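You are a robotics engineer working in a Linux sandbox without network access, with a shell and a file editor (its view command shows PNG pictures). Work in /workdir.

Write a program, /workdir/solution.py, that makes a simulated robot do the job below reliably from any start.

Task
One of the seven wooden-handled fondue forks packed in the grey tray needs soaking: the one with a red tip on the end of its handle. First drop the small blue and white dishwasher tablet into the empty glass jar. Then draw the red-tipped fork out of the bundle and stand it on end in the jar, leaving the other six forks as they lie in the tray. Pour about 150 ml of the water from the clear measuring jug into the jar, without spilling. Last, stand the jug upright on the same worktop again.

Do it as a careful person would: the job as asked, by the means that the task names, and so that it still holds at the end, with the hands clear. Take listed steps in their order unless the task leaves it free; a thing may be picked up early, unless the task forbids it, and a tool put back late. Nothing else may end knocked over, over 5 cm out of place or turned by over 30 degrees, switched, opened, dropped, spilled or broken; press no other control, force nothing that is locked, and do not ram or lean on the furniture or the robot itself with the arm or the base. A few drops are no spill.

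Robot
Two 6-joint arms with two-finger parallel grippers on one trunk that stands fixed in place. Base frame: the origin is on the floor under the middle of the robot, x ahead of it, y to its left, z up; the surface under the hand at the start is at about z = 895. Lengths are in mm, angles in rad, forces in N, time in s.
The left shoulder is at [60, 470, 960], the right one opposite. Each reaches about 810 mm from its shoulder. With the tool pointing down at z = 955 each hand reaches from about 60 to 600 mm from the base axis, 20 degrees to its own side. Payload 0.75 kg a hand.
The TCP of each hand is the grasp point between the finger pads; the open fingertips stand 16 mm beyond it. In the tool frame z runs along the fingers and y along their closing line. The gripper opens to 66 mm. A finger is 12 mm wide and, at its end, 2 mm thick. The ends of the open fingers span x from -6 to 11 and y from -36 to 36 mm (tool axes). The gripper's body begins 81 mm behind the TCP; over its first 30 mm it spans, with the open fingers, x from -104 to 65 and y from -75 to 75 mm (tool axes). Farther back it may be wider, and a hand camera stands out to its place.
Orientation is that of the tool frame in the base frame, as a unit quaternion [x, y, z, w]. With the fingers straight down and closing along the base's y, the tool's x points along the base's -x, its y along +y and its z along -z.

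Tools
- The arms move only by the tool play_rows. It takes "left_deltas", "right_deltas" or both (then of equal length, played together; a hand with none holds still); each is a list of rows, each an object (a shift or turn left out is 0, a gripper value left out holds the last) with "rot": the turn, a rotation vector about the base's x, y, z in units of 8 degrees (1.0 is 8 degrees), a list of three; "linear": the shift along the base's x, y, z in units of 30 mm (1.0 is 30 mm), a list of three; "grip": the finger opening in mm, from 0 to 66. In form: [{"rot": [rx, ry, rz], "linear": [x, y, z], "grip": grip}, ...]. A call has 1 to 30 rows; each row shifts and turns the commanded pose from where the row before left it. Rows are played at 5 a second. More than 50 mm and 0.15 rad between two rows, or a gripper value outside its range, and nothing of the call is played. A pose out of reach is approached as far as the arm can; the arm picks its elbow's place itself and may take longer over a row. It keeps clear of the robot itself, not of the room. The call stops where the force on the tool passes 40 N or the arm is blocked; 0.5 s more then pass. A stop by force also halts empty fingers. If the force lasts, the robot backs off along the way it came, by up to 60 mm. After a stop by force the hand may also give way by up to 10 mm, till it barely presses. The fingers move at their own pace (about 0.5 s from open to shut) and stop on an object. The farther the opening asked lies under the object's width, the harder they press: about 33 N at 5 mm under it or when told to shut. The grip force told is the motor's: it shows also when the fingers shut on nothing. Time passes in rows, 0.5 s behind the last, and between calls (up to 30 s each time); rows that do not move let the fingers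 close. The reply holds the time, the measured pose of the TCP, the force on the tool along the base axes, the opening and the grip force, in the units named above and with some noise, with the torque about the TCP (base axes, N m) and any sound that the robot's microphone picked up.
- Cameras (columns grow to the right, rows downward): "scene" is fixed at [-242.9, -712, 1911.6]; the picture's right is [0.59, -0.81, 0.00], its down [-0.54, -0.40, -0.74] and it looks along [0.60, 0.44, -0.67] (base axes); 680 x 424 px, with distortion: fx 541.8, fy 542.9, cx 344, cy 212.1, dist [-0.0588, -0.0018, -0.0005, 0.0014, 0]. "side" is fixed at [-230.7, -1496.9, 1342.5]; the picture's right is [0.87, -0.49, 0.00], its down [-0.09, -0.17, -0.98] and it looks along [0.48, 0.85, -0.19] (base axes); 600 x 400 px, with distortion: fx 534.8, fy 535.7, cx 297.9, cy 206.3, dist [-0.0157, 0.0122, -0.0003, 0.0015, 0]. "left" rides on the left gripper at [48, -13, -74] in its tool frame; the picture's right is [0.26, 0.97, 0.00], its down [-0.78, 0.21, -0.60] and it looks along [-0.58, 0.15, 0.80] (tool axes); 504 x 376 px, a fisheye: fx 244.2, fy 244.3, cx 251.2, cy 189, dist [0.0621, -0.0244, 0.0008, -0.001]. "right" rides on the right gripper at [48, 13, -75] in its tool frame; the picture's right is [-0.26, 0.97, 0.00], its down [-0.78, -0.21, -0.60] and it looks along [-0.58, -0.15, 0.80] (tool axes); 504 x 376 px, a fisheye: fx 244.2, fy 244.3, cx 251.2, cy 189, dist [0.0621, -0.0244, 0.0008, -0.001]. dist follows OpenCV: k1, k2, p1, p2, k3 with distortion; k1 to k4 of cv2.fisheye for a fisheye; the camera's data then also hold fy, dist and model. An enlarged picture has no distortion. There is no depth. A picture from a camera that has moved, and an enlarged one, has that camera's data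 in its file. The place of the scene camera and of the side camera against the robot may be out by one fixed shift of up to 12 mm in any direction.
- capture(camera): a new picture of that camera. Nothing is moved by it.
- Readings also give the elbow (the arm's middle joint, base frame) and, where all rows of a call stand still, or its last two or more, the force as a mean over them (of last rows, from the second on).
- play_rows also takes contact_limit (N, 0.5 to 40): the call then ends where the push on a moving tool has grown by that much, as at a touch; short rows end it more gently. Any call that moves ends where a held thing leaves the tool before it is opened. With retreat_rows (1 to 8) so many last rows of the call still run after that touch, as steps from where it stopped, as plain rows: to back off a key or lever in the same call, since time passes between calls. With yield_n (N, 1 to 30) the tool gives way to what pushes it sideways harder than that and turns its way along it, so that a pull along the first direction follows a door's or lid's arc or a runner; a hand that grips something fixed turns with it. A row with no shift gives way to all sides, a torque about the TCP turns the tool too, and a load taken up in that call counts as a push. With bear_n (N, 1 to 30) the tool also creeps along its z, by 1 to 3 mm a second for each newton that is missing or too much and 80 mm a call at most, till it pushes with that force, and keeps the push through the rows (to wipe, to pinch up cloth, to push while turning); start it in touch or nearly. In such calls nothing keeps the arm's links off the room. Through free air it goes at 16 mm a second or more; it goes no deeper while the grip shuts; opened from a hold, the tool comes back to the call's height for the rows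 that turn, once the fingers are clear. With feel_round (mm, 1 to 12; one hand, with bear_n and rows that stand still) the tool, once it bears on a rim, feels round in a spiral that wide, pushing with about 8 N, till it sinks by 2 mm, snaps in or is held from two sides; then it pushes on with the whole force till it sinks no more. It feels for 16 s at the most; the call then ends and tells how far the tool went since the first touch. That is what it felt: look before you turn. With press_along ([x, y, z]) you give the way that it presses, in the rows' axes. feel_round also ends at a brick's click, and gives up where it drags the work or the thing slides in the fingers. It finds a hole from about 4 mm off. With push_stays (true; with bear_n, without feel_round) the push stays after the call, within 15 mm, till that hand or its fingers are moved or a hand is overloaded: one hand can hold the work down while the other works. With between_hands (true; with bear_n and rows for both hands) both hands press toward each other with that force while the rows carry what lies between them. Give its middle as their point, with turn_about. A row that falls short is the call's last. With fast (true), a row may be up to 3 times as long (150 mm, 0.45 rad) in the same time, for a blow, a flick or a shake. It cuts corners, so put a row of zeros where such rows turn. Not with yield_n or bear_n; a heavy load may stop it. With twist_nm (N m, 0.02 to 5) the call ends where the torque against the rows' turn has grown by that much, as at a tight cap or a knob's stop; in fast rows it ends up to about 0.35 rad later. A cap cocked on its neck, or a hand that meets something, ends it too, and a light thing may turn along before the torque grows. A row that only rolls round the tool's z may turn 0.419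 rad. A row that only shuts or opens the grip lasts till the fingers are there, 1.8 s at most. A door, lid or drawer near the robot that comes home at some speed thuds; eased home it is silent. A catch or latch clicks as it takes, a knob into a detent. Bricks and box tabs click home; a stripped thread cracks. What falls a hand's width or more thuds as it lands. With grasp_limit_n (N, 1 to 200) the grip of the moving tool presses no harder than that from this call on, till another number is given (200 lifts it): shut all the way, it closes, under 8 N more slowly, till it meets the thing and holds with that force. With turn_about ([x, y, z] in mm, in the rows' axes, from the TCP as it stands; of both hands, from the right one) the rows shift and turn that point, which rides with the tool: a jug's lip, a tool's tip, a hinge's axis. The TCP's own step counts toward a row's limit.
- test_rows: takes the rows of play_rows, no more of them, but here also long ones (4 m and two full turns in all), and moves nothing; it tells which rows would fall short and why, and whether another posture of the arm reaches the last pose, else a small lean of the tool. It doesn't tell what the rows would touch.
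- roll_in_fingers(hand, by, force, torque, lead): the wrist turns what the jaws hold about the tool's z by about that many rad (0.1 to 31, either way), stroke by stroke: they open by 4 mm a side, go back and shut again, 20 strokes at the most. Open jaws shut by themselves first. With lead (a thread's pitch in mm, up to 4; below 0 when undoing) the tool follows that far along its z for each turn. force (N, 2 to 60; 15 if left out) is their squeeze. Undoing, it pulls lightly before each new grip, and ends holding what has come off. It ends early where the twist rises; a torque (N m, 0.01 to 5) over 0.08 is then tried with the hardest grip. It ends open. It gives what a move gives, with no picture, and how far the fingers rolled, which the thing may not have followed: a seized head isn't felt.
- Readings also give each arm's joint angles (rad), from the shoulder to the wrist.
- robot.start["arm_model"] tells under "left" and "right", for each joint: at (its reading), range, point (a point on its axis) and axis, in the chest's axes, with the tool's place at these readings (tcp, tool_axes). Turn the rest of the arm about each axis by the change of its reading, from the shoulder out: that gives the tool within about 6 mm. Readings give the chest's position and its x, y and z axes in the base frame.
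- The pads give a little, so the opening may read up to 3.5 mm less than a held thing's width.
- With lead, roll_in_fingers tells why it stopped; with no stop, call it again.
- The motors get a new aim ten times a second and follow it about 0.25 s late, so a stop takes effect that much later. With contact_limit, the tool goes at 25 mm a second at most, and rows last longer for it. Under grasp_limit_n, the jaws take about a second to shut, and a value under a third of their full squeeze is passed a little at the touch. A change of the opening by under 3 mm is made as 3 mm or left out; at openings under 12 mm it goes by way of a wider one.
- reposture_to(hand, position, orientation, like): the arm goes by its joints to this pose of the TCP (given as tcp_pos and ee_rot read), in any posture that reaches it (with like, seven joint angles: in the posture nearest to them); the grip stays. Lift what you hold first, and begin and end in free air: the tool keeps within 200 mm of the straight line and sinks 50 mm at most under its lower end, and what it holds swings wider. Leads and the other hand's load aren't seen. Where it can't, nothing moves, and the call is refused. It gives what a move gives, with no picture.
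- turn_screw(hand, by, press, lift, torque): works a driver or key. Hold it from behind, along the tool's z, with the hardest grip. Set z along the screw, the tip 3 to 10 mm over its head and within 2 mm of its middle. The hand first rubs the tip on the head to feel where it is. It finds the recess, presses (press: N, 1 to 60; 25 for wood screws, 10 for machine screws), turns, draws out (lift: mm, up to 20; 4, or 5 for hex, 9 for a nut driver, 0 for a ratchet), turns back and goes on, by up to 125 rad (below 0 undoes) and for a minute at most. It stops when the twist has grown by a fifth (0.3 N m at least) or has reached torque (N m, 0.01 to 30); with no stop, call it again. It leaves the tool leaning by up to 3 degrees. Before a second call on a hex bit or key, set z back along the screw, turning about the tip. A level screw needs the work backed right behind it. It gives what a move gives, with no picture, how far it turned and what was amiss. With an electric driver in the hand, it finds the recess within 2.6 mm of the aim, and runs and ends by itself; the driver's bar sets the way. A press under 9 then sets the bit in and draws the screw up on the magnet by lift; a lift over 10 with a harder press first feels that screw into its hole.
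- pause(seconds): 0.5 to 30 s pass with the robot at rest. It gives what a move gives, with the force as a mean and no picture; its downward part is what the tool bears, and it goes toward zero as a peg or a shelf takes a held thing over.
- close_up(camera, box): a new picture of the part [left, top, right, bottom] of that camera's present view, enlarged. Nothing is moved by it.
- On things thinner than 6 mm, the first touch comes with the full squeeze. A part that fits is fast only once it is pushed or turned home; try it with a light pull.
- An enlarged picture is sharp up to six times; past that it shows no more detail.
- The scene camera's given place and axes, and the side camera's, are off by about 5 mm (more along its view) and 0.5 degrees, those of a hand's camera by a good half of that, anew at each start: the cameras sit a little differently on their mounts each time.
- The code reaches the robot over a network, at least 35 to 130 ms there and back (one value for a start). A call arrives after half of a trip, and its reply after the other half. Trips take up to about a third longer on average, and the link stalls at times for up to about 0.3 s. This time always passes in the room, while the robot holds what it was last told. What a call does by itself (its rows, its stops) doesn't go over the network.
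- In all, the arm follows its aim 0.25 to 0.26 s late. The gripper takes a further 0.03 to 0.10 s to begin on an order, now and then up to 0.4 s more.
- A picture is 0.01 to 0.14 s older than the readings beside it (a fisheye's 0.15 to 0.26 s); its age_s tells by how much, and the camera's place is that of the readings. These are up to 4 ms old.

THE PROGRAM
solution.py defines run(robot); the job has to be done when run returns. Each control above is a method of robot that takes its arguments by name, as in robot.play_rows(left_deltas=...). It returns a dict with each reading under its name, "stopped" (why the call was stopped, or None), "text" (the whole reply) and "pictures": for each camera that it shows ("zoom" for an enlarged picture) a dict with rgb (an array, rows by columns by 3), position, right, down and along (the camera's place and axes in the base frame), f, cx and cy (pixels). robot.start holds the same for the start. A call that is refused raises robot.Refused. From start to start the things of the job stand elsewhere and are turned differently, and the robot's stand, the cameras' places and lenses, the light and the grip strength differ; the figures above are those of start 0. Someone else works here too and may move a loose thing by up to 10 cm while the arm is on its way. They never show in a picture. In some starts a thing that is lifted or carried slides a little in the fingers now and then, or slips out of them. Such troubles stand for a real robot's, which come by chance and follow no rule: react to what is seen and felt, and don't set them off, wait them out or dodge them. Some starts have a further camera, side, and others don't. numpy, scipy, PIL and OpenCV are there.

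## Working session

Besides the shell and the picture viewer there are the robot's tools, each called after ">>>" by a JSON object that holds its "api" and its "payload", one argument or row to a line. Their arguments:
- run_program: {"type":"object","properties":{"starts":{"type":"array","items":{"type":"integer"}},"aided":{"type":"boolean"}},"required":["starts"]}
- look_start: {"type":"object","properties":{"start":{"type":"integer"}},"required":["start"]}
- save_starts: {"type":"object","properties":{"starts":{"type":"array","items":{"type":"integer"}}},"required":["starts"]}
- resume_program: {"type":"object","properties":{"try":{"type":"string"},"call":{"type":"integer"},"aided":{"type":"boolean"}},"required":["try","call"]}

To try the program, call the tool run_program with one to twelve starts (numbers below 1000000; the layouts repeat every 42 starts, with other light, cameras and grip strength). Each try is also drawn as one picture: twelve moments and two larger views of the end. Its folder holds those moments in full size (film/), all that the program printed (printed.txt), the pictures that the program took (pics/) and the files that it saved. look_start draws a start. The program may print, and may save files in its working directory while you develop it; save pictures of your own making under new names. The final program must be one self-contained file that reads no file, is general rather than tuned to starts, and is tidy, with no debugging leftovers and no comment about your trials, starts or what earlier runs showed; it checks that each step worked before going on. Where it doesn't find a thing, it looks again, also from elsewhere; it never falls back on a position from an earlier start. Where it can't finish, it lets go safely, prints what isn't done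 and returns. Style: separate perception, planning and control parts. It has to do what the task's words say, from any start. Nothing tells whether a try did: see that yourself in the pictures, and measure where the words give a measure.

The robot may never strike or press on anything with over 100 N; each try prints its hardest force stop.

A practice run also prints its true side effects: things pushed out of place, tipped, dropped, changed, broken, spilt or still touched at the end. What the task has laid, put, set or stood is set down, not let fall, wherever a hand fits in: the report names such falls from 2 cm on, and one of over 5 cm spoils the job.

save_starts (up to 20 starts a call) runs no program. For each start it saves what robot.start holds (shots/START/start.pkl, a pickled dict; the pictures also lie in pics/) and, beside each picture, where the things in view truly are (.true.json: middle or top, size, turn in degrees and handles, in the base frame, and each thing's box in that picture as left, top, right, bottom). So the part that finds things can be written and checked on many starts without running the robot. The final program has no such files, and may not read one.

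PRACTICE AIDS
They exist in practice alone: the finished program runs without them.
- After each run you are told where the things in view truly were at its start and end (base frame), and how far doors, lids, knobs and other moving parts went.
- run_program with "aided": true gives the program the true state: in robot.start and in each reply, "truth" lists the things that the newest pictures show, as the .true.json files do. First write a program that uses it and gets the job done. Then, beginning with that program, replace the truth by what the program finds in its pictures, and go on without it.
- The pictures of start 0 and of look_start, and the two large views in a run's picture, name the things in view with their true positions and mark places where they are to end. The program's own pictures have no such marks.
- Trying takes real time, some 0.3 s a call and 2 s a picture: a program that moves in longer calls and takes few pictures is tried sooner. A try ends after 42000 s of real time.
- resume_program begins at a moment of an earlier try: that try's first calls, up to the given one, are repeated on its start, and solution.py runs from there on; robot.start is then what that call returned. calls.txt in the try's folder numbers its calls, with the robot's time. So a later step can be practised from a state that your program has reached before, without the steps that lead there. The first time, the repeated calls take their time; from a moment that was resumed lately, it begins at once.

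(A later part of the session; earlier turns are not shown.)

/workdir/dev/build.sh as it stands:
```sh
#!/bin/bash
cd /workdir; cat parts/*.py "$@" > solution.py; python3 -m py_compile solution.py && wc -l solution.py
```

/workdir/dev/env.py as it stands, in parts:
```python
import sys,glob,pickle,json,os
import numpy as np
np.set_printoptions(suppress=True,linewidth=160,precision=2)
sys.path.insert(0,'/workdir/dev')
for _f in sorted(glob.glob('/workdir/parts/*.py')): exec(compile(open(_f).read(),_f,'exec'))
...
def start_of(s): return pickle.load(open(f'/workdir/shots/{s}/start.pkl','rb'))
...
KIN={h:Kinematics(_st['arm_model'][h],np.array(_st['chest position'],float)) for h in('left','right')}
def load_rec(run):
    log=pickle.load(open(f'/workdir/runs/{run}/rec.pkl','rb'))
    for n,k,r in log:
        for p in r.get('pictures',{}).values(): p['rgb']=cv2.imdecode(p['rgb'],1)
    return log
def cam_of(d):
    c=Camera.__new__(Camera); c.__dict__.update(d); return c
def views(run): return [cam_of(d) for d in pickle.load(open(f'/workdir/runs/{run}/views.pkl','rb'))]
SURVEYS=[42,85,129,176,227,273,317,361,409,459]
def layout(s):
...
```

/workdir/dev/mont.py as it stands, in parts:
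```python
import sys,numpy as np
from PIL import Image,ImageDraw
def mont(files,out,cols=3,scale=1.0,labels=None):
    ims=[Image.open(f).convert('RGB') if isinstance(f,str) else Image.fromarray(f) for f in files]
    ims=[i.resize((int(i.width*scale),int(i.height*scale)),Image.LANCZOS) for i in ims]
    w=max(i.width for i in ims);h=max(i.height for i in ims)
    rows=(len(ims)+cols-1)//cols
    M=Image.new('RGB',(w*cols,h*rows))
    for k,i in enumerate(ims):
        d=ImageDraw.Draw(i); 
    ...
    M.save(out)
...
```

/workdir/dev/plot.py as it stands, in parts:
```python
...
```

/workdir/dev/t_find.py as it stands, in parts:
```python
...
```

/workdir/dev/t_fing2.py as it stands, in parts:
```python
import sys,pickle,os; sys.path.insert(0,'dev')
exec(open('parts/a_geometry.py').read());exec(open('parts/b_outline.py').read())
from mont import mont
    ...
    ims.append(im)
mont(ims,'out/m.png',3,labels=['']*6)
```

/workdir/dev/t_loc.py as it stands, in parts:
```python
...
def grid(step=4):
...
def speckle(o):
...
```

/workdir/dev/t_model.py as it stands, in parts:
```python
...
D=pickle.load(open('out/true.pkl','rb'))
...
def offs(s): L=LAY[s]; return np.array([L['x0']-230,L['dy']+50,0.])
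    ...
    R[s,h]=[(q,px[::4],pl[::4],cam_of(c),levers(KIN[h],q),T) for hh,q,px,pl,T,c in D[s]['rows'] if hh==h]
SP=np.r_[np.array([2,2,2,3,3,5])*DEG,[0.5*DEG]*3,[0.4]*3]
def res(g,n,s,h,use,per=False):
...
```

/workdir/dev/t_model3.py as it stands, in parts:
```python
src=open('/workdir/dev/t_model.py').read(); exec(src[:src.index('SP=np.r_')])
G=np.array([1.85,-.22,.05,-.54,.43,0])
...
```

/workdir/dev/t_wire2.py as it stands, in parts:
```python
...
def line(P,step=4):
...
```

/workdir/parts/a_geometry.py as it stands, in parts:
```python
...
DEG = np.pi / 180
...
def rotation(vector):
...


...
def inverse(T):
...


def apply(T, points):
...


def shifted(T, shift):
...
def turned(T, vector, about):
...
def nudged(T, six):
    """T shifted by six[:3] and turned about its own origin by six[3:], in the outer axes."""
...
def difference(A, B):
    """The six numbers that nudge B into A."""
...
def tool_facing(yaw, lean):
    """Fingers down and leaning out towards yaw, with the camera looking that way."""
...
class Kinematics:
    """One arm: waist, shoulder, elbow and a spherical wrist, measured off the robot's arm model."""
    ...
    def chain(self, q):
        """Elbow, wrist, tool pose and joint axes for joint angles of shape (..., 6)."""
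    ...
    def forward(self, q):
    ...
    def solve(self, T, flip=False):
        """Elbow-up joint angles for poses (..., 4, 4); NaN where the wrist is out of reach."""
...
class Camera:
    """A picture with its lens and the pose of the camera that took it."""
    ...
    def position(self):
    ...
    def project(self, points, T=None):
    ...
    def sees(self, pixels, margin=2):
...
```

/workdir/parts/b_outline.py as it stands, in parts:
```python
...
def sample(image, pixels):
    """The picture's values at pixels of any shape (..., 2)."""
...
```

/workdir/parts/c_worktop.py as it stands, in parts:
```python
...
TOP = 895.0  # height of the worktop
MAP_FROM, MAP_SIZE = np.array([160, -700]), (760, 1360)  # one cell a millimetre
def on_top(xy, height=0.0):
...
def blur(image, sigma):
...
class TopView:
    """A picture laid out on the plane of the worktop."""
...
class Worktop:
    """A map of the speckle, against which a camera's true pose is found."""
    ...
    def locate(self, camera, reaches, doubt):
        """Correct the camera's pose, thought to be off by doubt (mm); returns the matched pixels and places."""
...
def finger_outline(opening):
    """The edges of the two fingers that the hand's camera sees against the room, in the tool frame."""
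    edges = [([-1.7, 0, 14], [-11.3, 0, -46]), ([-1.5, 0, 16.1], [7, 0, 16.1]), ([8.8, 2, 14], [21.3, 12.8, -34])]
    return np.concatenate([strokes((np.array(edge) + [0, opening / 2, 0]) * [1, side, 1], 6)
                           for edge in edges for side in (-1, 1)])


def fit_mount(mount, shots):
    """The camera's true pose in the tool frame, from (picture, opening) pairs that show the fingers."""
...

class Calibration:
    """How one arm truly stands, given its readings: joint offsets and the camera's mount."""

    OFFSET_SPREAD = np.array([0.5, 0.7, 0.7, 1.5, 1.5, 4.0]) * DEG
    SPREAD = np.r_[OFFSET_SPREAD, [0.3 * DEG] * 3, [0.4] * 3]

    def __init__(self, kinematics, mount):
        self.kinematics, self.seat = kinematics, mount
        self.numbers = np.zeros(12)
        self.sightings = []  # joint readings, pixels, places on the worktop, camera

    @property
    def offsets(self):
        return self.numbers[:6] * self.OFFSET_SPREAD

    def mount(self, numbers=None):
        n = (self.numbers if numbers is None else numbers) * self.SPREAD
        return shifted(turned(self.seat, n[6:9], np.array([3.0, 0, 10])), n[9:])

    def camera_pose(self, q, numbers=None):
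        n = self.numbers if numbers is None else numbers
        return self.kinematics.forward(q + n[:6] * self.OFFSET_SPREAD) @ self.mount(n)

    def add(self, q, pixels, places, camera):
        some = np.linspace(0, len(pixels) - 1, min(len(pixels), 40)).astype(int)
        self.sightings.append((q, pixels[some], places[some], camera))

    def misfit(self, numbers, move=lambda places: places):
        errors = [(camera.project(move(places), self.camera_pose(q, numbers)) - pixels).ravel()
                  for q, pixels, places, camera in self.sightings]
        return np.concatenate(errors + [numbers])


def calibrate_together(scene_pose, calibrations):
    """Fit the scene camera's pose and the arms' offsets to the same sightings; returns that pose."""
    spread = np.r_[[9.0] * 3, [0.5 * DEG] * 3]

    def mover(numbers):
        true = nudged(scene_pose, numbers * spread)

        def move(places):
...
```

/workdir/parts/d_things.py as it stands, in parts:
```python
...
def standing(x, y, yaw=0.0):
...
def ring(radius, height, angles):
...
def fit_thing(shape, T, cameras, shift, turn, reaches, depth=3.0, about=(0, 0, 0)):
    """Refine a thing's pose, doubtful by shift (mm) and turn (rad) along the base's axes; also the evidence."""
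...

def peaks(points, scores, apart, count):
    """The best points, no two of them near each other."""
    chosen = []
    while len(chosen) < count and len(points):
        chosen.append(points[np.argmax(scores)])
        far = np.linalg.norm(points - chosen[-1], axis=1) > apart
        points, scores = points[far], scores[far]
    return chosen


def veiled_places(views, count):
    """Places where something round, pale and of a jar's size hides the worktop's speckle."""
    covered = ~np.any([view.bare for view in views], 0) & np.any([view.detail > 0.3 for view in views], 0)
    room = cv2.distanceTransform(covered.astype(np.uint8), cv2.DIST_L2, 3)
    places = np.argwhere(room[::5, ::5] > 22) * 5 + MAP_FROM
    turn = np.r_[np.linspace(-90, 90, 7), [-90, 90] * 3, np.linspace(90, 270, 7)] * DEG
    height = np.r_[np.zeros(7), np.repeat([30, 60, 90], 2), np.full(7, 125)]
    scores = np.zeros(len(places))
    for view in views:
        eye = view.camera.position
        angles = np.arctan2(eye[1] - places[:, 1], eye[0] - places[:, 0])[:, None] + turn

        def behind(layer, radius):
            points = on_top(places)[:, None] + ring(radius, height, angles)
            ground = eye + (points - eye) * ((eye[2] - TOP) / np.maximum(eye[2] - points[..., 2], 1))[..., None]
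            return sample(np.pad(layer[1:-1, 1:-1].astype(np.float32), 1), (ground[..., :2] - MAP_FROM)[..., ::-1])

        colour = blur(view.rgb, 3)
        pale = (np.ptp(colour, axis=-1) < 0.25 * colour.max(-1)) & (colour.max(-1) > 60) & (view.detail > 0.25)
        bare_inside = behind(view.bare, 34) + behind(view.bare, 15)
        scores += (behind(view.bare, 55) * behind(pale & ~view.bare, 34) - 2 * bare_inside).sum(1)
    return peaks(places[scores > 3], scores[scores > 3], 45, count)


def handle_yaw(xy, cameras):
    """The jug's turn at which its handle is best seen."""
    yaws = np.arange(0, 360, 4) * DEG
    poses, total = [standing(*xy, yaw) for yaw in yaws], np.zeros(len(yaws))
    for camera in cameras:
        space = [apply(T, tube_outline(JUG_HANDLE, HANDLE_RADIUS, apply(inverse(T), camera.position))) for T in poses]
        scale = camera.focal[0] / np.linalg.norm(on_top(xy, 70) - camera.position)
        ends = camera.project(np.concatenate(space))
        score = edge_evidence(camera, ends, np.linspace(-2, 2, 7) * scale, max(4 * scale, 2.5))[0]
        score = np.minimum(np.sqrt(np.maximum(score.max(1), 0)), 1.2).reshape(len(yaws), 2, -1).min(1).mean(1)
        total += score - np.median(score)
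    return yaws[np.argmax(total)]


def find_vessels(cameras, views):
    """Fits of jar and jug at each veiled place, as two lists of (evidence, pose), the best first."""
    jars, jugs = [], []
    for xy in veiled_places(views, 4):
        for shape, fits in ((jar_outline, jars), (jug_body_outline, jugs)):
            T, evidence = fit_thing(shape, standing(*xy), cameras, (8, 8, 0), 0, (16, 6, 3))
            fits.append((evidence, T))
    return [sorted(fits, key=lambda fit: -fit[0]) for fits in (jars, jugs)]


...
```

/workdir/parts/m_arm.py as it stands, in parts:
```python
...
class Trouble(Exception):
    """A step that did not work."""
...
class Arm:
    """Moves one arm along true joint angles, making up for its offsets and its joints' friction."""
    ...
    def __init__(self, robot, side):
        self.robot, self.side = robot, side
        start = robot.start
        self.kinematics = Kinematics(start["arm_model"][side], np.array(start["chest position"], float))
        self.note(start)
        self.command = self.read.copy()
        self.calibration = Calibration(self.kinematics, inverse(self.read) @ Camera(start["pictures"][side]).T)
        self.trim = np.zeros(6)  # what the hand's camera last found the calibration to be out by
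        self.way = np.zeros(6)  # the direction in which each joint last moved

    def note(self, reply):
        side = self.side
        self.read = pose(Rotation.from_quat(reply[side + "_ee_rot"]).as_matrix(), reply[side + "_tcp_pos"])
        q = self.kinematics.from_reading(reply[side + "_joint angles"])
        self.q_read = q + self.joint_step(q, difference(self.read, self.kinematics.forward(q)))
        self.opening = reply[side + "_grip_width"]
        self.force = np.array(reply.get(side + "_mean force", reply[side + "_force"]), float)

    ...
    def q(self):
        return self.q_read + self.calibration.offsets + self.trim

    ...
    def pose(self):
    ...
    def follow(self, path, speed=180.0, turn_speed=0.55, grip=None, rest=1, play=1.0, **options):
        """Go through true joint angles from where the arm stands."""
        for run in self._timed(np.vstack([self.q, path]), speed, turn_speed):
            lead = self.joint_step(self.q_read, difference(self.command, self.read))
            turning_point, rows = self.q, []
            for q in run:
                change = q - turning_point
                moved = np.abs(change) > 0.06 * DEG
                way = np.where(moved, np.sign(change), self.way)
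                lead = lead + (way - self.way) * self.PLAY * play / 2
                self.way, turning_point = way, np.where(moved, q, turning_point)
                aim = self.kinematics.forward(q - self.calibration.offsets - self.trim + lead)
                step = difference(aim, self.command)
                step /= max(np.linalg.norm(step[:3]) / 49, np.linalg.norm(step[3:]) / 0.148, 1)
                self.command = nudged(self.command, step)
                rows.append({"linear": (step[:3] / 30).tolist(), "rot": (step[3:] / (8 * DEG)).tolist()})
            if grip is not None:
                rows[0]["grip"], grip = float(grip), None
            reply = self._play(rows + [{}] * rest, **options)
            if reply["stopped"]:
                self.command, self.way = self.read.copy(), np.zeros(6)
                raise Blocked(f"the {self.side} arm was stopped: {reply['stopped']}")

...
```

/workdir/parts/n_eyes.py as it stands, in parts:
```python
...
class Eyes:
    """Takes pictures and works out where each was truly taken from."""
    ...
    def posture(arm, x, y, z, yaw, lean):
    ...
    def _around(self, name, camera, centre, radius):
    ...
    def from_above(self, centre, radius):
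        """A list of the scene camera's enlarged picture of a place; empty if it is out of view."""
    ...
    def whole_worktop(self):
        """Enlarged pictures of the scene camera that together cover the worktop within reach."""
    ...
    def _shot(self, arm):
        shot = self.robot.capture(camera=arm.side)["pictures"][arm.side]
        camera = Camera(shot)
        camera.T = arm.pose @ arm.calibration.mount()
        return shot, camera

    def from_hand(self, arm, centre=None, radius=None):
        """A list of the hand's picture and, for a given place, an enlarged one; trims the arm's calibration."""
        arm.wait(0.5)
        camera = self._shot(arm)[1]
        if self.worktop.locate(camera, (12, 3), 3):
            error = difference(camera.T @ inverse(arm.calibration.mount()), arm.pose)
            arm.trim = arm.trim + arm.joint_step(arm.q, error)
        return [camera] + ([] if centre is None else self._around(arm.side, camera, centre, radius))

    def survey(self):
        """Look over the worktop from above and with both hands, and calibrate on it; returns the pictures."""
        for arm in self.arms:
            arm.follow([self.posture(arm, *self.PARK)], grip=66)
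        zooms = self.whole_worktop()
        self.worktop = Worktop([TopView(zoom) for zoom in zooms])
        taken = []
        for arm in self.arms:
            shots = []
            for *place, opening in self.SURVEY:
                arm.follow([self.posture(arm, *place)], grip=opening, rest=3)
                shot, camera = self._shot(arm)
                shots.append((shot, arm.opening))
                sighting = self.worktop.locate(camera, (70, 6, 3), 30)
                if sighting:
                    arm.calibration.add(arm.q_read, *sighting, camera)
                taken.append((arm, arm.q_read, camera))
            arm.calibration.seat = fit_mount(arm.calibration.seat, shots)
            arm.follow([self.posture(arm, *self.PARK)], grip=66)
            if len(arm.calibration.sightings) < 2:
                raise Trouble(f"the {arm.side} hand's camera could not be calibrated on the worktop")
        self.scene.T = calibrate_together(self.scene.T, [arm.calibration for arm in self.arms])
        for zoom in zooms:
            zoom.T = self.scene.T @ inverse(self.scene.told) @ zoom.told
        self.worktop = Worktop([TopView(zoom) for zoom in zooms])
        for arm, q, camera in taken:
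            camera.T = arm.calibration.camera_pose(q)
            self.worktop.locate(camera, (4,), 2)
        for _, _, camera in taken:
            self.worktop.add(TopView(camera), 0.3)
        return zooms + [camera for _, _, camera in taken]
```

```bash
cd /workdir; cat > dev/t_model4.py <<'EOF'
src=open('/workdir/dev/t_model.py').read(); exec(src[:src.index('SP=np.r_')])
G=np.array([1.85,-.22,.05,-.54,.43,0])
def fix(pl,s): P=pl.copy(); d=(pl-offs(s))[:,:2]-[450,0]; P[:,:2]+=G[:2]+d@(G[2:6].reshape(2,2)*0.01); return P
def m_jb(K,q,n): return shifted(K.forward(q+n[:6]*.03),n[6:9]*8)
def m_baserot(K,q,n): return nudged(K.forward(q),np.r_[n[:3]*4,n[3:6]*.04])
def m_baserot_tool(K,q,n): return nudged(K.forward(q),np.r_[n[:3]*4,n[3:6]*.04])@pose(rotation(n[6:9]*.03))
def m_baserot_j(K,q,n): return nudged(K.forward(q+np.r_[n[6:9]*.01,0,0,0]),np.r_[n[:3]*4,n[3:6]*.04])
def m_ori(K,q,n): return pose(K.forward(q+n[:6]*.03)[:3,:3],K.forward(q)[:3,3]+n[6:9]*4)
def m_two(K,q,n): return pose(K.forward(q+n[:6]*.03)[:3,:3],K.forward(q+np.r_[n[6:11]*.01,0])[:3,3])
def m_toolrot(K,q,n): return shifted(K.forward(q+np.r_[n[6:9]*.01,0,0,0])@pose(rotation(n[3:6]*.04)),n[:3]*4)
def m_basepose(K,q,n): T=K.forward(q+n[:6]*.03); return shifted(turned(T,n[9:12]*.02,K.shoulder),n[6:9]*8)
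models=dict(jb=(m_jb,9),baserot=(m_baserot,6),br_tool=(m_baserot_tool,9),br_j=(m_baserot_j,9),ori=(m_ori,9),two=(m_two,11),toolrot=(m_toolrot,9),basepose=(m_basepose,12))
print(list(models)); A=[]
for s in D:
    for h in('right','left'):
        rows=[(q,px[::3],fix(pl[::3],s),cam_of(c),T) for hh,q,px,pl,T,c in D[s]['rows'] if hh==h]; line=[]
        for name,(m,k) in models.items():
            def f(n):
                M=nudged(D[s]['told'][h],np.r_[n[:3]*3,n[3:6]*.005])
                return np.concatenate([(c.project(P,m(KIN[h],q,n[6:])@M)-px).ravel() for q,px,P,c,T in rows]+[n*0.1])
            r=optimize.least_squares(f,np.zeros(6+k)); line.append(np.sqrt(np.mean(r.fun[:-6-k]**2)))
        print(s,h[0],np.array(line)); A.append(line)
print(np.mean(A,0).round(3).tolist())
EOF
python3 dev/t_model4.py
```

```text
['jb', 'baserot', 'br_tool', 'br_j', 'ori', 'two', 'toolrot', 'basepose']
129 r [0.12 0.24 0.24 0.13 0.13 0.12 0.2  0.11]
129 l [0.14 0.34 0.34 0.19 0.21 0.14 0.44 0.12]
42 r [0.26 1.58 1.58 0.49 0.31 0.22 1.5  0.11]
42 l [0.12 2.26 2.26 1.11 0.43 0.18 2.23 0.11]
85 r [0.16 1.62 1.62 0.6  0.23 0.16 1.58 0.13]
85 l [0.12 1.18 1.18 0.3  0.16 0.13 0.57 0.12]
176 r [0.11 1.14 1.14 0.25 0.13 0.17 0.51 0.1 ]
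176 l [0.14 1.69 1.69 0.62 0.24 0.16 1.02 0.12]
227 r [0.11 2.85 2.85 1.04 0.35 0.28 2.03 0.11]
227 l [0.14 1.71 1.7  0.46 0.35 0.24 1.42 0.13]
273 r [0.1  1.95 1.95 0.78 0.27 0.14 1.76 0.1 ]
273 l [0.13 0.88 0.88 0.21 0.15 0.12 0.48 0.1 ]
317 r [0.15 0.81 0.81 0.14 0.32 0.21 0.22 0.11]
317 l [0.13 1.9  1.9  0.4  0.3  0.27 0.96 0.12]
361 r [0.18 3.15 3.15 1.27 0.38 0.26 2.63 0.12]
361 l [0.12 1.22 1.22 0.26 0.18 0.16 0.47 0.1 ]
409 r [0.14 4.91 4.91 1.05 0.71 0.74 3.78 0.11]
409 l [0.11 2.58 2.58 0.85 0.41 0.14 1.82 0.09]
459 r [0.13 0.58 0.58 0.24 0.17 0.13 0.5  0.11]
459 l [0.17 1.46 1.46 0.73 0.41 0.18 1.68 0.12]
[0.139, 1.703, 1.702, 0.556, 0.292, 0.207, 1.29, 0.113]
```

```bash
cd /workdir; python3 - <<'EOF'
import re
p='parts/c_worktop.py'; s=open(p).read()
a=s.index('class Calibration:'); 
s=s[:a]+'''class Calibration:
    """How one arm truly stands, given its readings: joint offsets, the shoulder's place and the camera's mount."""

    SPREAD = np.r_[np.array([0.8, 0.5, 0.5, 2.2, 1.6, 2.5]) * DEG, [2.5] * 3, [0.3 * DEG] * 3, [0.5] * 3]

    def __init__(self, kinematics, home, mount):
        self.kinematics, self.home, self.seat = kinematics, home, mount
        self.numbers = np.zeros(len(self.SPREAD))
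        self.sightings = []  # joint readings, pixels, places on the worktop, camera

    def parts(self, numbers=None):
        """Joint offsets, shift of the shoulder, and camera mount; the tool's place reads about right at home."""
        n = (self.numbers if numbers is None else numbers) * self.SPREAD
        read, true = self.kinematics.forward(np.array([self.home, self.home + n[:6]]))[:, :3, 3]
        return n[:6], read - true + n[6:9], shifted(turned(self.seat, n[9:12], np.array([3.0, 0, 10])), n[12:])

    def camera_pose(self, q, numbers=None):
        offsets, shift, mount = self.parts(numbers)
        return shifted(self.kinematics.forward(q + offsets) @ mount, shift)

    def add(self, q, pixels, places, camera):
        some = np.linspace(0, len(pixels) - 1, min(len(pixels), 40)).astype(int)
        self.sightings.append((q, pixels[some], places[some], camera))

    def misfit(self, numbers, move):
        errors = [(camera.project(move(places), self.camera_pose(q, numbers)) - pixels).ravel()
                  for q, pixels, places, camera in self.sightings]
        return np.concatenate(errors + [numbers])


def calibrate_together(scene_pose, calibrations):
    """Fit the scene camera's pose and the arms' offsets to the same sightings; returns that pose."""
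    spread = np.r_[[9.0] * 3, [0.5 * DEG] * 3]

    def mover(numbers):
        true = nudged(scene_pose, numbers * spread)

        def move(places):
            rays = (places - scene_pose[:3, 3]) @ scene_pose[:3, :3] @ true[:3, :3].T
            return true[:3, 3] + rays * (TOP - true[2, 3]) / rays[:, 2:]
        return move

    def misfit(n):
        move = mover(n[:6])
        return np.concatenate([n[:6]] + [c.misfit(m, move) for c, m in zip(calibrations, np.split(n[6:], 2))])

    fit = optimize.least_squares(misfit, np.zeros(6 + 2 * len(Calibration.SPREAD))).x
    for calibration, numbers in zip(calibrations, np.split(fit[6:], 2)):
        calibration.numbers = numbers
    return nudged(scene_pose, fit[:6] * spread)
'''
s=s.replace("+ [0, opening / 2, 0]) * [1, side, 1], 6)","+ [0, opening / 2 + 0.5, 0]) * [1, side, 1], 6)")
open(p,'w').write(s)

p='parts/m_arm.py'; s=open(p).read()
s=s.replace('''        self.kinematics = Kinematics(start["arm_model"][side], np.array(start["chest position"], float))
        self.note(start)
        self.command = self.read.copy()
        self.calibration = Calibration(self.kinematics, inverse(self.read) @ Camera(start["pictures"][side]).T)
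        self.trim = np.zeros(6)  # what the hand's camera last found the calibration to be out by
''','''        self.nominal = Kinematics(start["arm_model"][side], np.array(start["chest position"], float))
        self.kinematics = copy.copy(self.nominal)
        self.note(start)
        self.command = self.read.copy()
        self.mount = inverse(self.read) @ Camera(start["pictures"][side]).T
        self.offsets = np.zeros(6)  # true joint angles less their readings
''')
s=s.replace("difference(self.read, self.kinematics.forward(q))","difference(self.read, self.nominal.forward(q))")
s=s.replace("self.q_read + self.calibration.offsets + self.trim","self.q_read + self.offsets")
s=s.replace("self.kinematics.forward(q - self.calibration.offsets - self.trim + lead)","self.nominal.forward(q - self.offsets + lead)")
s=s.replace('''    @property
    def q(self):''','''    def adopt(self, calibration):
        self.offsets, shift, self.mount = calibration.parts()
        self.kinematics.shoulder = self.nominal.shoulder + shift

    @property
    def q(self):''')
open(p,'w').write(s)

p='parts/a_geometry.py'; s=open(p).read()
s=s.replace("import numpy as np\nimport cv2\n","import copy\n\nimport cv2\nimport numpy as np\n")
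open(p,'w').write(s)

p='parts/n_eyes.py'; s=open(p).read()
s=s.replace("arm.pose @ arm.calibration.mount()","arm.pose @ arm.mount").replace("inverse(arm.calibration.mount())","inverse(arm.mount)").replace("arm.trim = arm.trim + arm.joint_step","arm.offsets = arm.offsets + arm.joint_step")
a=s.index("    def survey(self):")
s=s[:a]+'''    def survey(self):
        """Look over the worktop from above and with both hands, and calibrate on it; returns the pictures."""
        calibrations = [Calibration(arm.nominal, arm.q, arm.mount) for arm in self.arms]
        for arm in self.arms:
            arm.follow([self.posture(arm, *self.PARK)], grip=66)
        zooms = self.whole_worktop()
        self.worktop = Worktop([TopView(zoom) for zoom in zooms])
        taken = []
        for arm, calibration in zip(self.arms, calibrations):
            shots = []
            for *place, opening in self.SURVEY:
                arm.follow([self.posture(arm, *place)], grip=opening, rest=3)
                shot, camera = self._shot(arm)
                shots.append((shot, arm.opening))
                sighting = self.worktop.locate(camera, (70, 6, 3), 30)
                if sighting:
                    calibration.add(arm.q_read, *sighting, camera)
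                taken.append((calibration, arm.q_read, camera))
            calibration.seat = fit_mount(arm.mount, shots)
            arm.follow([self.posture(arm, *self.PARK)], grip=66)
            if len(calibration.sightings) < 2:
                raise Trouble(f"the {arm.side} hand's camera could not be calibrated on the worktop")
        self.scene.T = calibrate_together(self.scene.T, calibrations)
        for arm, calibration in zip(self.arms, calibrations):
            arm.adopt(calibration)
        for zoom in zooms:
            zoom.T = self.scene.T @ inverse(self.scene.told) @ zoom.told
        self.worktop = Worktop([TopView(zoom) for zoom in zooms])
        for calibration, q, camera in taken:
            camera.T = calibration.camera_pose(q)
            self.worktop.locate(camera, (4,), 2)
        for _, _, camera in taken:
            self.worktop.add(TopView(camera), 0.3)
        return zooms + [camera for _, _, camera in taken]
'''
open(p,'w').write(s)
EOF
cat >> dev/env.py <<'EOF'
class Replay:
    """Plays a recorded try back to the code, offline."""
    class Refused(Exception): pass
    class End(BaseException): pass
    def __init__(s,run): s.log=load_rec(run); s.start=s.log[0][2]; s.i=0
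    def __getattr__(s,n):
        def f(**k):
            s.i+=1
            if s.i>=len(s.log): raise Replay.End()
            e=s.log[s.i]; assert e[0]==n,(s.i,e[0],n); s.last=e[2]; return e[2]
        return f
EOF
cat > dev/t_survey.py <<'EOF'
exec(open('/workdir/dev/env.py').read())
A=[]
for s in (map(int,sys.argv[1:]) if sys.argv[1:] else SURVEYS):
    robot=Replay(f'018_start{s}'); L=layout(s)
    arms=[Arm(robot,h) for h in('right','left')]; eyes=Eyes(robot,arms); cs=eyes.survey()
    pickle.dump([c.__dict__ for c in cs],open(f'runs/018_start{s}/views.pkl','wb'))
    e=[fit_thing(jar_outline,standing(*L['jar']),cs,(5,5,0),0,(10,6,3))[0][:2,3]-L['jar'],fit_thing(jug_outline,standing(*L['jug']),cs,(5,5,0),0,(10,6,3))[0][:2,3]-L['jug'][:2],fit_thing(tablet_outline,standing(*L['tablet']+[0,0,np.pi/2]),cs,(5,5,0),0,(10,6,3))[0][:2,3]-L['tablet'][:2]]
    print(s,'jar jug tab',np.ravel(e).round(1),[(a.offsets/DEG).round(1) for a in arms]); A.append(np.ravel(e))
print(np.mean(A,0),np.std(A,0))
EOF
time python3 dev/t_survey.py
```

```text
42 jar jug tab [-0.2 -2.6  1.4 -1.1 -0.5 -0.6] [array([-0.4, -0.4,  0.1,  2.2, -1.3,  0. ]), array([-0.6,  0.2, -0.4,  3.1, -1.2, -1.5])]
85 jar jug tab [ 1.5  1.   0.9  0.1 -0.9  2.8] [array([ 0.7,  0. , -0. , -2.4,  0.8, -1.6]), array([ 0.4,  0. , -0.2, -1.4, -1.5,  1.6])]
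129 jar jug tab [-0.1 -0.1  0.9  0.2 -2.2  1.2] [array([ 0.4,  0.1, -0.1, -0.3,  0. ,  3. ]), array([-0.1,  0.3, -0.1,  0.8, -0. ,  2.4])]
176 jar jug tab [3.9 2.6 4.  2.  1.8 4.3] [array([-0.3,  0. , -0.3,  0.9, -1.1, -1. ]), array([-0.4, -0.1, -0.1,  1.4, -2. ,  3.5])]
227 jar jug tab [ 1.3 -3.1  1.7 -3.2 -1.9  0.5] [array([ 0.6,  0.2, -0.2, -2.5, -1.7,  1.3]), array([ 0.8, -0.3,  0.3, -2.3,  0.9,  0.4])]
273 jar jug tab [ 0.5 -1.1  0.4 -4.1 -1.  -1.1] [array([ 0.3, -0.1,  0.2, -2.3, -1.2,  1.8]), array([ 0.3, -0.3, -0. , -1.1, -1.4, -2.1])]
317 jar jug tab [ 0.1 -1.   3.1 -1.5 -0.2 -1.6] [array([-0.1, -0.2,  0.2,  0. ,  0.4, -1.3]), array([ 0.2,  0.1,  0.1, -0.8,  2.4,  0.8])]
361 jar jug tab [ 0.1 -4.3 -0.5 -3.9 -2.2 -1.7] [array([ 0.9,  0.4, -0.3, -4. , -1.7,  1. ]), array([-0.1,  0. , -0.2,  0.3, -1.8, -0.3])]
409 jar jug tab [ 0.9 -3.2  1.9 -3.8 -0.1 -4.6] [array([-1.1, -0.4,  0.2,  4.2,  3.4, -0.2]), array([-0.9,  0.4, -0.6,  3.1, -1.6, -0.4])]
459 jar jug tab [ 0.3 -1.1  2.6 -1.4  0.6 -2.3] [array([ 0.4, -0. , -0.1, -0.7, -0.2,  1.7]), array([-0.8,  0.7, -0.8,  3. , -0.8, -2.4])]
[ 0.84 -1.29  1.63 -1.67 -0.67 -0.3 ] [1.14 1.99 1.27 1.96 1.21 2.47]
real	1m9.182s
user	1m13.598s
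sys	0m1.041s
```

```bash
cd /workdir; cat > dev/t_v.py <<'EOF'
exec(open('/workdir/dev/env.py').read())
ims=[]
for s in (42,176,273,361):
    L=layout(s); cs=views(f'018_start{s}'); vs=[TopView(c) for c in cs]
    bare=np.any([v.bare for v in vs],0); seen=np.any([v.detail>0.3 for v in vs],0)
    w=np.array([v.detail**4 for v in vs]); rgb=(np.array([v.rgb for v in vs])*w[...,None]).sum(0)/(w.sum(0)[...,None]+1e-9)
    im=rgb.astype(np.uint8); im[bare]=im[bare]//3+np.uint8([0,70,0]); im=np.ascontiguousarray(im)
    for k,p in enumerate(veiled_places(vs,8)): cv2.putText(im,str(k),tuple(int(v) for v in (p-MAP_FROM)[::-1]),0,1,(255,0,0),2)
    for k in('jar','jug'): cv2.circle(im,tuple(int(v) for v in (L[k][:2]-MAP_FROM)[::-1]),44,(255,255,0),2)
    ims.append(im)
mont(ims,'out/m.png',2,0.55)
EOF
python3 dev/t_v.py
```

```text
(no output)
```

View /workdir/out/m.png

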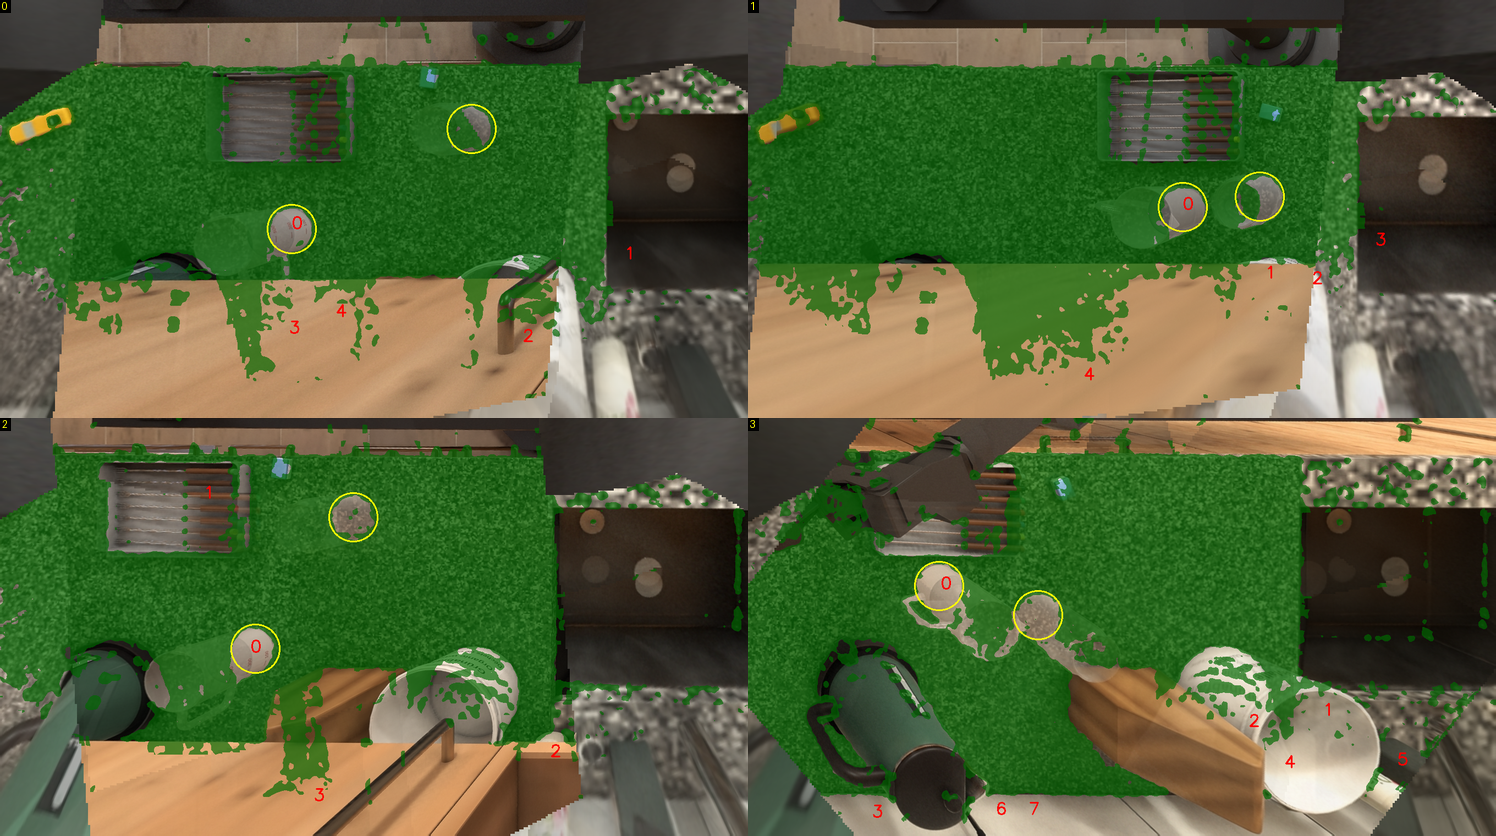

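```bash
cd /workdir; python3 - <<'EOF'
p='parts/d_things.py'; s=open(p).read()
a=s.index('def veiled_places'); b=s.index('def handle_yaw')
s=s[:a]+'''def veiled_places(views, places, count):
    """Those of some places where something round, pale and of a jar's size dims the worktop's speckle."""
    turn = np.r_[np.linspace(-90, 90, 7), [-90, 90] * 3, np.linspace(90, 270, 7)] * DEG
    height = np.r_[np.zeros(7), np.repeat([30, 60, 90], 2), np.full(7, 120)]
    scores = np.zeros(len(places))
    for view in views:
        eye = view.camera.position
        angles = np.arctan2(eye[1] - places[:, 1], eye[0] - places[:, 0])[:, None] + turn

        def behind(layer, radius):
            points = on_top(places)[:, None] + ring(radius, height, angles)
            ground = eye + (points - eye) * ((eye[2] - TOP) / np.maximum(eye[2] - points[..., 2], 1))[..., None]
            return sample(np.pad(layer[1:-1, 1:-1].astype(np.float32), 1), (ground[..., :2] - MAP_FROM)[..., ::-1])

        colour = blur(view.rgb, 3)
        pale = (np.ptp(colour, axis=-1) < 0.25 * colour.max(-1)) & (colour.max(-1) > 60) & (view.detail > 0.25)
        inside = behind(view.bare, 32) + behind(view.bare, 12)
        scores += (behind(view.bare, 57) * behind(pale & ~view.bare, 32) - 0.5 * inside).sum(1)
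    return peaks(places[scores > 0], scores[scores > 0], 50, count)


'''+s[b:]
s=s.replace('''    for xy in veiled_places(views, 4):''','''    for xy in veiled_places(views, grid([250, -430], [720, 340], 6), 5):''')
s=s.replace('''def peaks(''','''def grid(low, high, step):
    return np.stack(np.meshgrid(*[np.arange(a, b, step) for a, b in zip(low, high)]), -1).reshape(-1, 2)


def peaks(''')
open(p,'w').write(s)
EOF
time python3 dev/t_find.py
```

```text
42 asjar 1.05 jar[-0.2 -2.6] 0.90 [675. 302.] 0.89 jug[ 1.7 -1.2] 0.80 [671. 232.] 0.76 [ 351. -178.]
    asjug 1.28 jug[ 1.5 -1.1] 0.89 [681. 307.] 0.74 jar[ 0.3 -4. ] 0.73 [664. 226.] 0.65 [ 350. -184.]
    yaw 1.0 0.0 tab (array([-0.3 , -0.41]), np.float64(0.1)) fork (array([1.04, 0.78, 1.39]), array([ 0.  , -0.99, -0.12])) 5.5s
85 asjar 1.15 jar[1.5 1. ] 0.93 jug[ 3.1 -0.7] 0.71 [680. 211.] 0.70 [718.  97.] 0.66 [ 339. -248.]
    asjug 1.26 jug[1.1 0.5] 0.93 jar[1.8 0.8] 0.72 [699. 116.] 0.66 [ 340. -243.] 0.64 [699. 212.]
    yaw 2.0 0.0 tab (array([-1.38,  3.  ]), np.float64(-2.4)) fork (array([-0.5,  4.8,  1.5]), array([-0.  , -0.99, -0.12])) 6.3s
129 asjar 1.16 jar[-0.1 -0.1] 0.91 jug[0.6 0.2] 0.79 [357. -33.] 0.74 [609. 207.] 0.73 [ 356. -114.]
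    asjug 1.25 jug[0.9 0.2] 0.89 jar[ 0.8 -0. ] 0.82 [353. -32.] 0.80 [597. 189.] 0.65 [ 355. -116.]
    yaw 1.0 0.0 tab (array([-1.89,  1.56]), np.float64(-1.8)) fork (array([-0.27,  2.58,  2.6 ]), array([ 0.  , -0.99, -0.12])) 5.3s
176 asjar 1.16 jar[3.9 2.6] 0.99 jug[3.9 2.5] 0.81 [411.  55.] 0.78 [349.  50.] 0.74 [414. 135.]
    asjug 1.26 jug[4.2 1.8] 0.83 jar[4.3 3. ] 0.78 [353.  54.] 0.77 [407. 139.] 0.72 [409.  65.]
    yaw 1.0 -0.3 tab (array([2.1 , 4.56]), np.float64(-0.7)) fork (array([2.75, 5.25, 1.45]), array([ 0.  , -0.99, -0.12])) 6.2s
227 asjar 1.08 jar[ 1.3 -3.1] 0.84 jug[ 3.6 -4.5] 0.73 [639. 168.] 0.71 [ 595. -248.] 0.64 [671. 126.]
    asjug 1.24 jug[ 1.8 -3.2] 0.80 jar[ 1.6 -3.1] 0.76 [628. 167.] 0.69 [ 589. -242.] 0.66 [674. 126.]
    yaw 1.0 0.2 tab (array([-1.7 ,  0.43]), np.float64(0.7)) fork (array([-1.02, -0.31,  1.35]), array([-0.  , -0.99, -0.12])) 6.2s
273 asjar 1.10 jar[ 0.5 -1. ] 1.00 jug[ 0.5 -3.3] 0.90 [615. 160.] 0.79 [634. 200.] 0.75 [651. 116.]
    asjug 1.36 jug[ 0.8 -3.8] 0.96 [608. 159.] 0.85 [648. 110.] 0.82 jar[ 0.4 -1. ] 0.81 [655. 209.]
    yaw 0.0 -1.0 tab (array([-1.95, -0.82]), np.float64(-1.8)) fork (array([-1.02,  2.89, -0.75]), array([ 0.  , -0.99, -0.12])) 5.4s
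317 asjar 1.15 jar[ 0.1 -1. ] 0.96 jug[ 6.1 -3.8] 0.77 [608. 202.] 0.71 [ 653. -312.] 0.66 [649. 152.]
    asjug 1.26 jug[ 2.8 -1.5] 0.86 jar[ 0.8 -1.3] 0.80 [606. 208.] 0.69 [ 653. -313.] 0.66 [652. 163.]
    yaw 1.0 -0.4 tab (array([-0.17, -1.95]), np.float64(0.8)) fork (array([1.08, 2.09, 1.43]), array([ 0.01, -0.99, -0.12])) 5.5s
361 asjar 1.21 jar[ 0.1 -4.3] 0.97 jug[-0.5 -2. ] 0.87 [629. 128.] 0.77 [625. 197.] 0.61 [710. 228.]
    asjug 1.29 jug[-0.2 -3.7] 0.87 jar[ 0.1 -3.8] 0.79 [630. 207.] 0.78 [620. 119.] 0.64 [707. 230.]
    yaw 1.0 -0.6 tab (array([-1.83, -1.76]), np.float64(4.3)) fork (array([94.43, 52.17, -0.77]), array([ 0.81, -0.57, -0.13])) 5.2s
409 asjar 1.15 jar[ 0.9 -3.2] 0.90 jug[ 3.4 -4.1] 0.74 [570.  12.] 0.69 [624. 247.] 0.54 [549. 164.]
    asjug 1.40 jug[ 2.  -3.8] 0.81 jar[ 2.2 -3.5] 0.75 [583.   8.] 0.71 [623. 255.] 0.56 [540. 157.]
    yaw 0.0 0.0 tab (array([-0.32, -4.63]), np.float64(-0.2)) fork (array([ 1.26, -0.68, -0.26]), array([ 0.01, -0.99, -0.13])) 5.2s
459 asjar 1.22 jar[ 0.3 -1.1] 0.92 jug[ 2.2 -0.9] 0.78 [690. 122.] 0.73 [684. 212.] 0.69 [ 625. -213.]
    asjug 1.27 jug[ 2.4 -0.9] 0.88 jar[ 0.8 -2.5] 0.80 [694. 121.] 0.74 [691. 213.] 0.72 [ 625. -209.]
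    yaw 2.0 1.0 tab (array([ 0.78, -1.97]), np.float64(1.0)) fork (array([0.64, 0.75, 1.23]), array([ 0.  , -0.99, -0.12])) 6.1s
real	0m57.183s
user	0m57.943s
sys	0m0.920s
```

```bash
cd /workdir; cat exp/prof.py dev/t_wire2.py; ls runs/011_start5 runs/011_start5/pics runs/010_start13/pics; python3 - <<'EOF'
exec(open('/workdir/dev/env.py').read())
P=np.array([start_of(s)['pictures']['scene']['position'] for s in range(46)]); print(P.round().astype(int).tolist())
EOF
```

```text
def run(robot):
    st=robot.start
    T={}
    for t in st['truth']:
        if 'centre' in t: T.setdefault(t['name'],t)
    arms={h:A(robot,h) for h in('left','right')}
    for h,sg in(('right',-1),):
        arms[h].go(pose(tool_facing(sg*1.5,0.1),[60,sg*750,1250]))
    out={}
    for cam in('side','scene'):
        c=Camera(st['pictures'][cam]); W,H=c.size
        for n in('measuring jug','empty jar'):
            u=c.project(T[n]['centre']); w=W/11;h=H/11
            out[cam,n]=robot.close_up(camera=cam,box=[int(u[0]-w),int(u[1]-h),int(u[0]+w),int(u[1]+h)])['pictures']['zoom']
    arms['right'].go(pose(tool_facing(0.0,0.1),[330,-400,1150]))
    a=arms['right']
    a.go(pose(tool_facing(1.35,0.5),[520,-360,1010]))
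    p=robot.capture(camera='right')['pictures']['right']; out['hand']=p
    c=Camera(p); u=c.project(T['measuring jug']['centre'])
    out['handzoom']=robot.close_up(camera='right',box=[int(u[0]-90),int(u[1]-90),int(u[0]+90),int(u[1]+90)])['pictures']['zoom']
    pickle.dump(out,open('prof.pkl','wb'))
__name__='x'; exec(open('dev/t_wire.py').read())
def crop(c,P,r,s,curves):
    u=c.project(P); f=c.focal[0]/np.linalg.norm(P-c.position); k=s/f
    A=np.array([[k,0,r*s-u[0]*k],[0,k,r*s-u[1]*k]])
    im=cv2.warpAffine(c.rgb,A,(int(2*r*s),int(2*r*s)),flags=cv2.INTER_CUBIC)
    for C in curves:
        for p in c.project(C)@A[:,:2].T+A[:,2]: cv2.circle(im,(int(p[0]*8),int(p[1]*8)),8,(0,255,0),-1,cv2.LINE_AA,3)
    return im
def ring(r,z,n=48): a=np.arange(n)*2*np.pi/n; return np.c_[r*np.cos(a),r*np.sin(a),np.full(n,z)]
def line(P,step=4):
    P=np.array(P,float); return np.concatenate([np.linspace(a,b,int(np.linalg.norm(b-a)/step)+1) for a,b in zip(P,P[1:])])
yaw=-9*DEG; u=heading(yaw); v=np.cross(Z,u)
o=np.array([593+11.4*0.99+12.5,-184-1.8-10,895.])+11*u-4.5*v
print(o-[12.5,-10,0]-[593,-184,895], (o-[12.5,-10,0]-[593,-184,895])@u)
T=pose(rotation(Z*yaw),o)
cur=[ring(48,140),ring(44,0),ring(42.5,42),line([[-47,0,119],[-73,0,117.5],[-83,0,114],[-88,0,105],[-86,0,50],[-82,0,40],[-73,0,34.5],[-45,0,29]]),line([[46,14,140],[58,0,140],[46,-14,140]])]
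cur=[apply(T,c) for c in cur]
ims=[crop(V[k],o+[-15,0,70],95,3.4,cur) for k in('handzoom',('side','measuring jug'),('scene','measuring jug'),('h',7),('h',8),('h',3))]
mont(ims,'out/m.png',3,labels=['']*9)
runs/010_start13/pics:
000_left.json
000_left.png
000_right.json
000_right.png
000_scene.json
000_scene.png
000_side.json
000_side.png

runs/011_start5:
calls.txt
film
film.png
pics
printed.txt
prof.pkl
solution.py

runs/011_start5/pics:
000_left.json
000_left.png
000_right.json
000_right.png
000_scene.json
000_scene.png
000_side.json
000_side.png
002_zoom.json
002_zoom.png
003_zoom.json
003_zoom.png
004_zoom.json
004_zoom.png
005_zoom.json
005_zoom.png
009_right.json
009_right.png
010_zoom.json
010_zoom.png
[[-243, -712, 1912], [166, -886, 2023], [325, 627, 1972], [-108, 619, 1867], [-234, 550, 1840], [-142, -593, 2047], [-522, -830, 2195], [336, 525, 2054], [286, 767, 2104], [64, 594, 1970], [221, 530, 2066], [-298, 557, 1744], [106, 857, 2199], [288, 619, 1977], [300, 683, 1925], [-421, -811, 2168], [-17, 878, 2138], [317, 586, 2006], [99, 513, 2030], [-129, 585, 2184], [312, 772, 1803], [-338, -790, 1857], [112, 696, 1863], [-15, 602, 1913], [498, 544, 1887], [345, 800, 1768], [191, 586, 1992], [292, 546, 2020], [76, 706, 1877], [-161, 640, 1755], [196, 683, 1909], [-233, 808, 2158], [94, 633, 1964], [194, 623, 1972], [-214, -552, 2026], [-26, 699, 1825], [285, 529, 2082], [149, 473, 2072], [301, 591, 2006], [90, 570, 1964], [31, 904, 2154], [53, -723, 1996], [380, 648, 1961], [308, -962, 1992], [170, 597, 1980], [455, 538, 2044]]
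```

```bash
cd /workdir; ls runs/017_start5/pics runs/013_start5/pics | grep png | tr '\n' ' '; python3 - <<'EOF'
exec(open('/workdir/dev/env.py').read())
ims=[]
for s in range(46):
    st=start_of(s)
    if 'side' in st['pictures']:
        c=Camera(st['pictures']['side'])
        for h in('left','right'):
            p=np.array(st[h+'_tcp_pos'])+[-90,0,60]; u=c.project(p); d=np.linalg.norm(p-c.position)
            if c.sees(u,60): ims.append((d,s,h,c,p))
ims.sort(key=lambda t:t[0]); print([(round(d),s,h,c.position.round()) for d,s,h,c,p in ims[:8]])
EOF
```

```text
000_left.png 000_right.png 000_scene.png 000_side.png 004_zoom.png 005_zoom.png 006_zoom.png 007_zoom.png 010_right.png 012_right.png 015_right.png 017_right.png 021_left.png 024_left.png 026_left.png 029_left.png 032_scene.png 040_right.png 042_scene.png 045_scene.png 049_scene.png 050_zoom.png 051_right.png 055_scene.png 060_scene.png 071_right.png 073_scene.png 076_scene.png 080_scene.png 081_zoom.png 082_right.png 085_scene.png 090_scene.png 096_right.png 098_scene.png 101_scene.png 104_scene.png 105_zoom.png 106_right.png 109_scene.png 113_scene.png 080_zoom.png 083_zoom.png 084_scene.png 086_zoom.png 087_zoom.png 089_zoom.png 090_scene.png 092_zoom.png 094_zoom.png 096_zoom.png [(522, 9, 'left', array([  47.,  940., 1376.])), (568, 19, 'left', array([ 237.,  745., 1507.])), (587, 8, 'left', array([ 359.,  749., 1505.])), (724, 32, 'left', array([-459.,  678., 1402.])), (771, 42, 'right', array([ -137., -1132.,  1411.])), (772, 5, 'right', array([ -128., -1121.,  1458.])), (788, 15, 'right', array([  267., -1212.,  1478.])), (832, 34, 'right', array([  469., -1254.,  1322.]))]
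```

```bash
cd /workdir; cat > exp/e6.py <<'EOF'


def run(robot):
    arms=[Arm(robot,h) for h in('right','left')]
    eyes=Eyes(robot,arms); cams=eyes.survey()
    a,b=arms; out=[]
    a.follow([a.kinematics.solve(pose(tool_facing(1.1,0.5),[260,-300,1150]))])
    a.follow([a.kinematics.solve(pose(tool_facing(1.45,1.0),[300,-160,1150]))],grip=66)
    for yaw,lean,p,op in((0,0,[330,130,1130],66),(-1.5,0,[330,130,1130],66),(-1.5,0,[330,130,1130],20),(1.5,0,[330,130,1130],20),(0.2,1.2,[430,130,1200],20),(0.2,0.3,[200,330,1130],20)):
        b.follow([b.kinematics.solve(pose(tool_facing(yaw,lean),p))],grip=op,rest=3)
        c=eyes._shot(a)[1]
        out.append((c.__dict__,b.q,b.kinematics.shoulder,b.opening,[z.__dict__ for z in eyes._around('right',c,apply(b.pose,[-10,0,-85]),140)],[z.__dict__ for z in eyes.from_above(b.kinematics.chain(b.q)[1]*0.6+0.4*b.kinematics.chain(b.q)[0],330)]))
    _pickle.dump(out,open('hand.pkl','wb'))
EOF
dev/build.sh exp/e6.py dev/rec.py
```

```text
1018 solution.py
```

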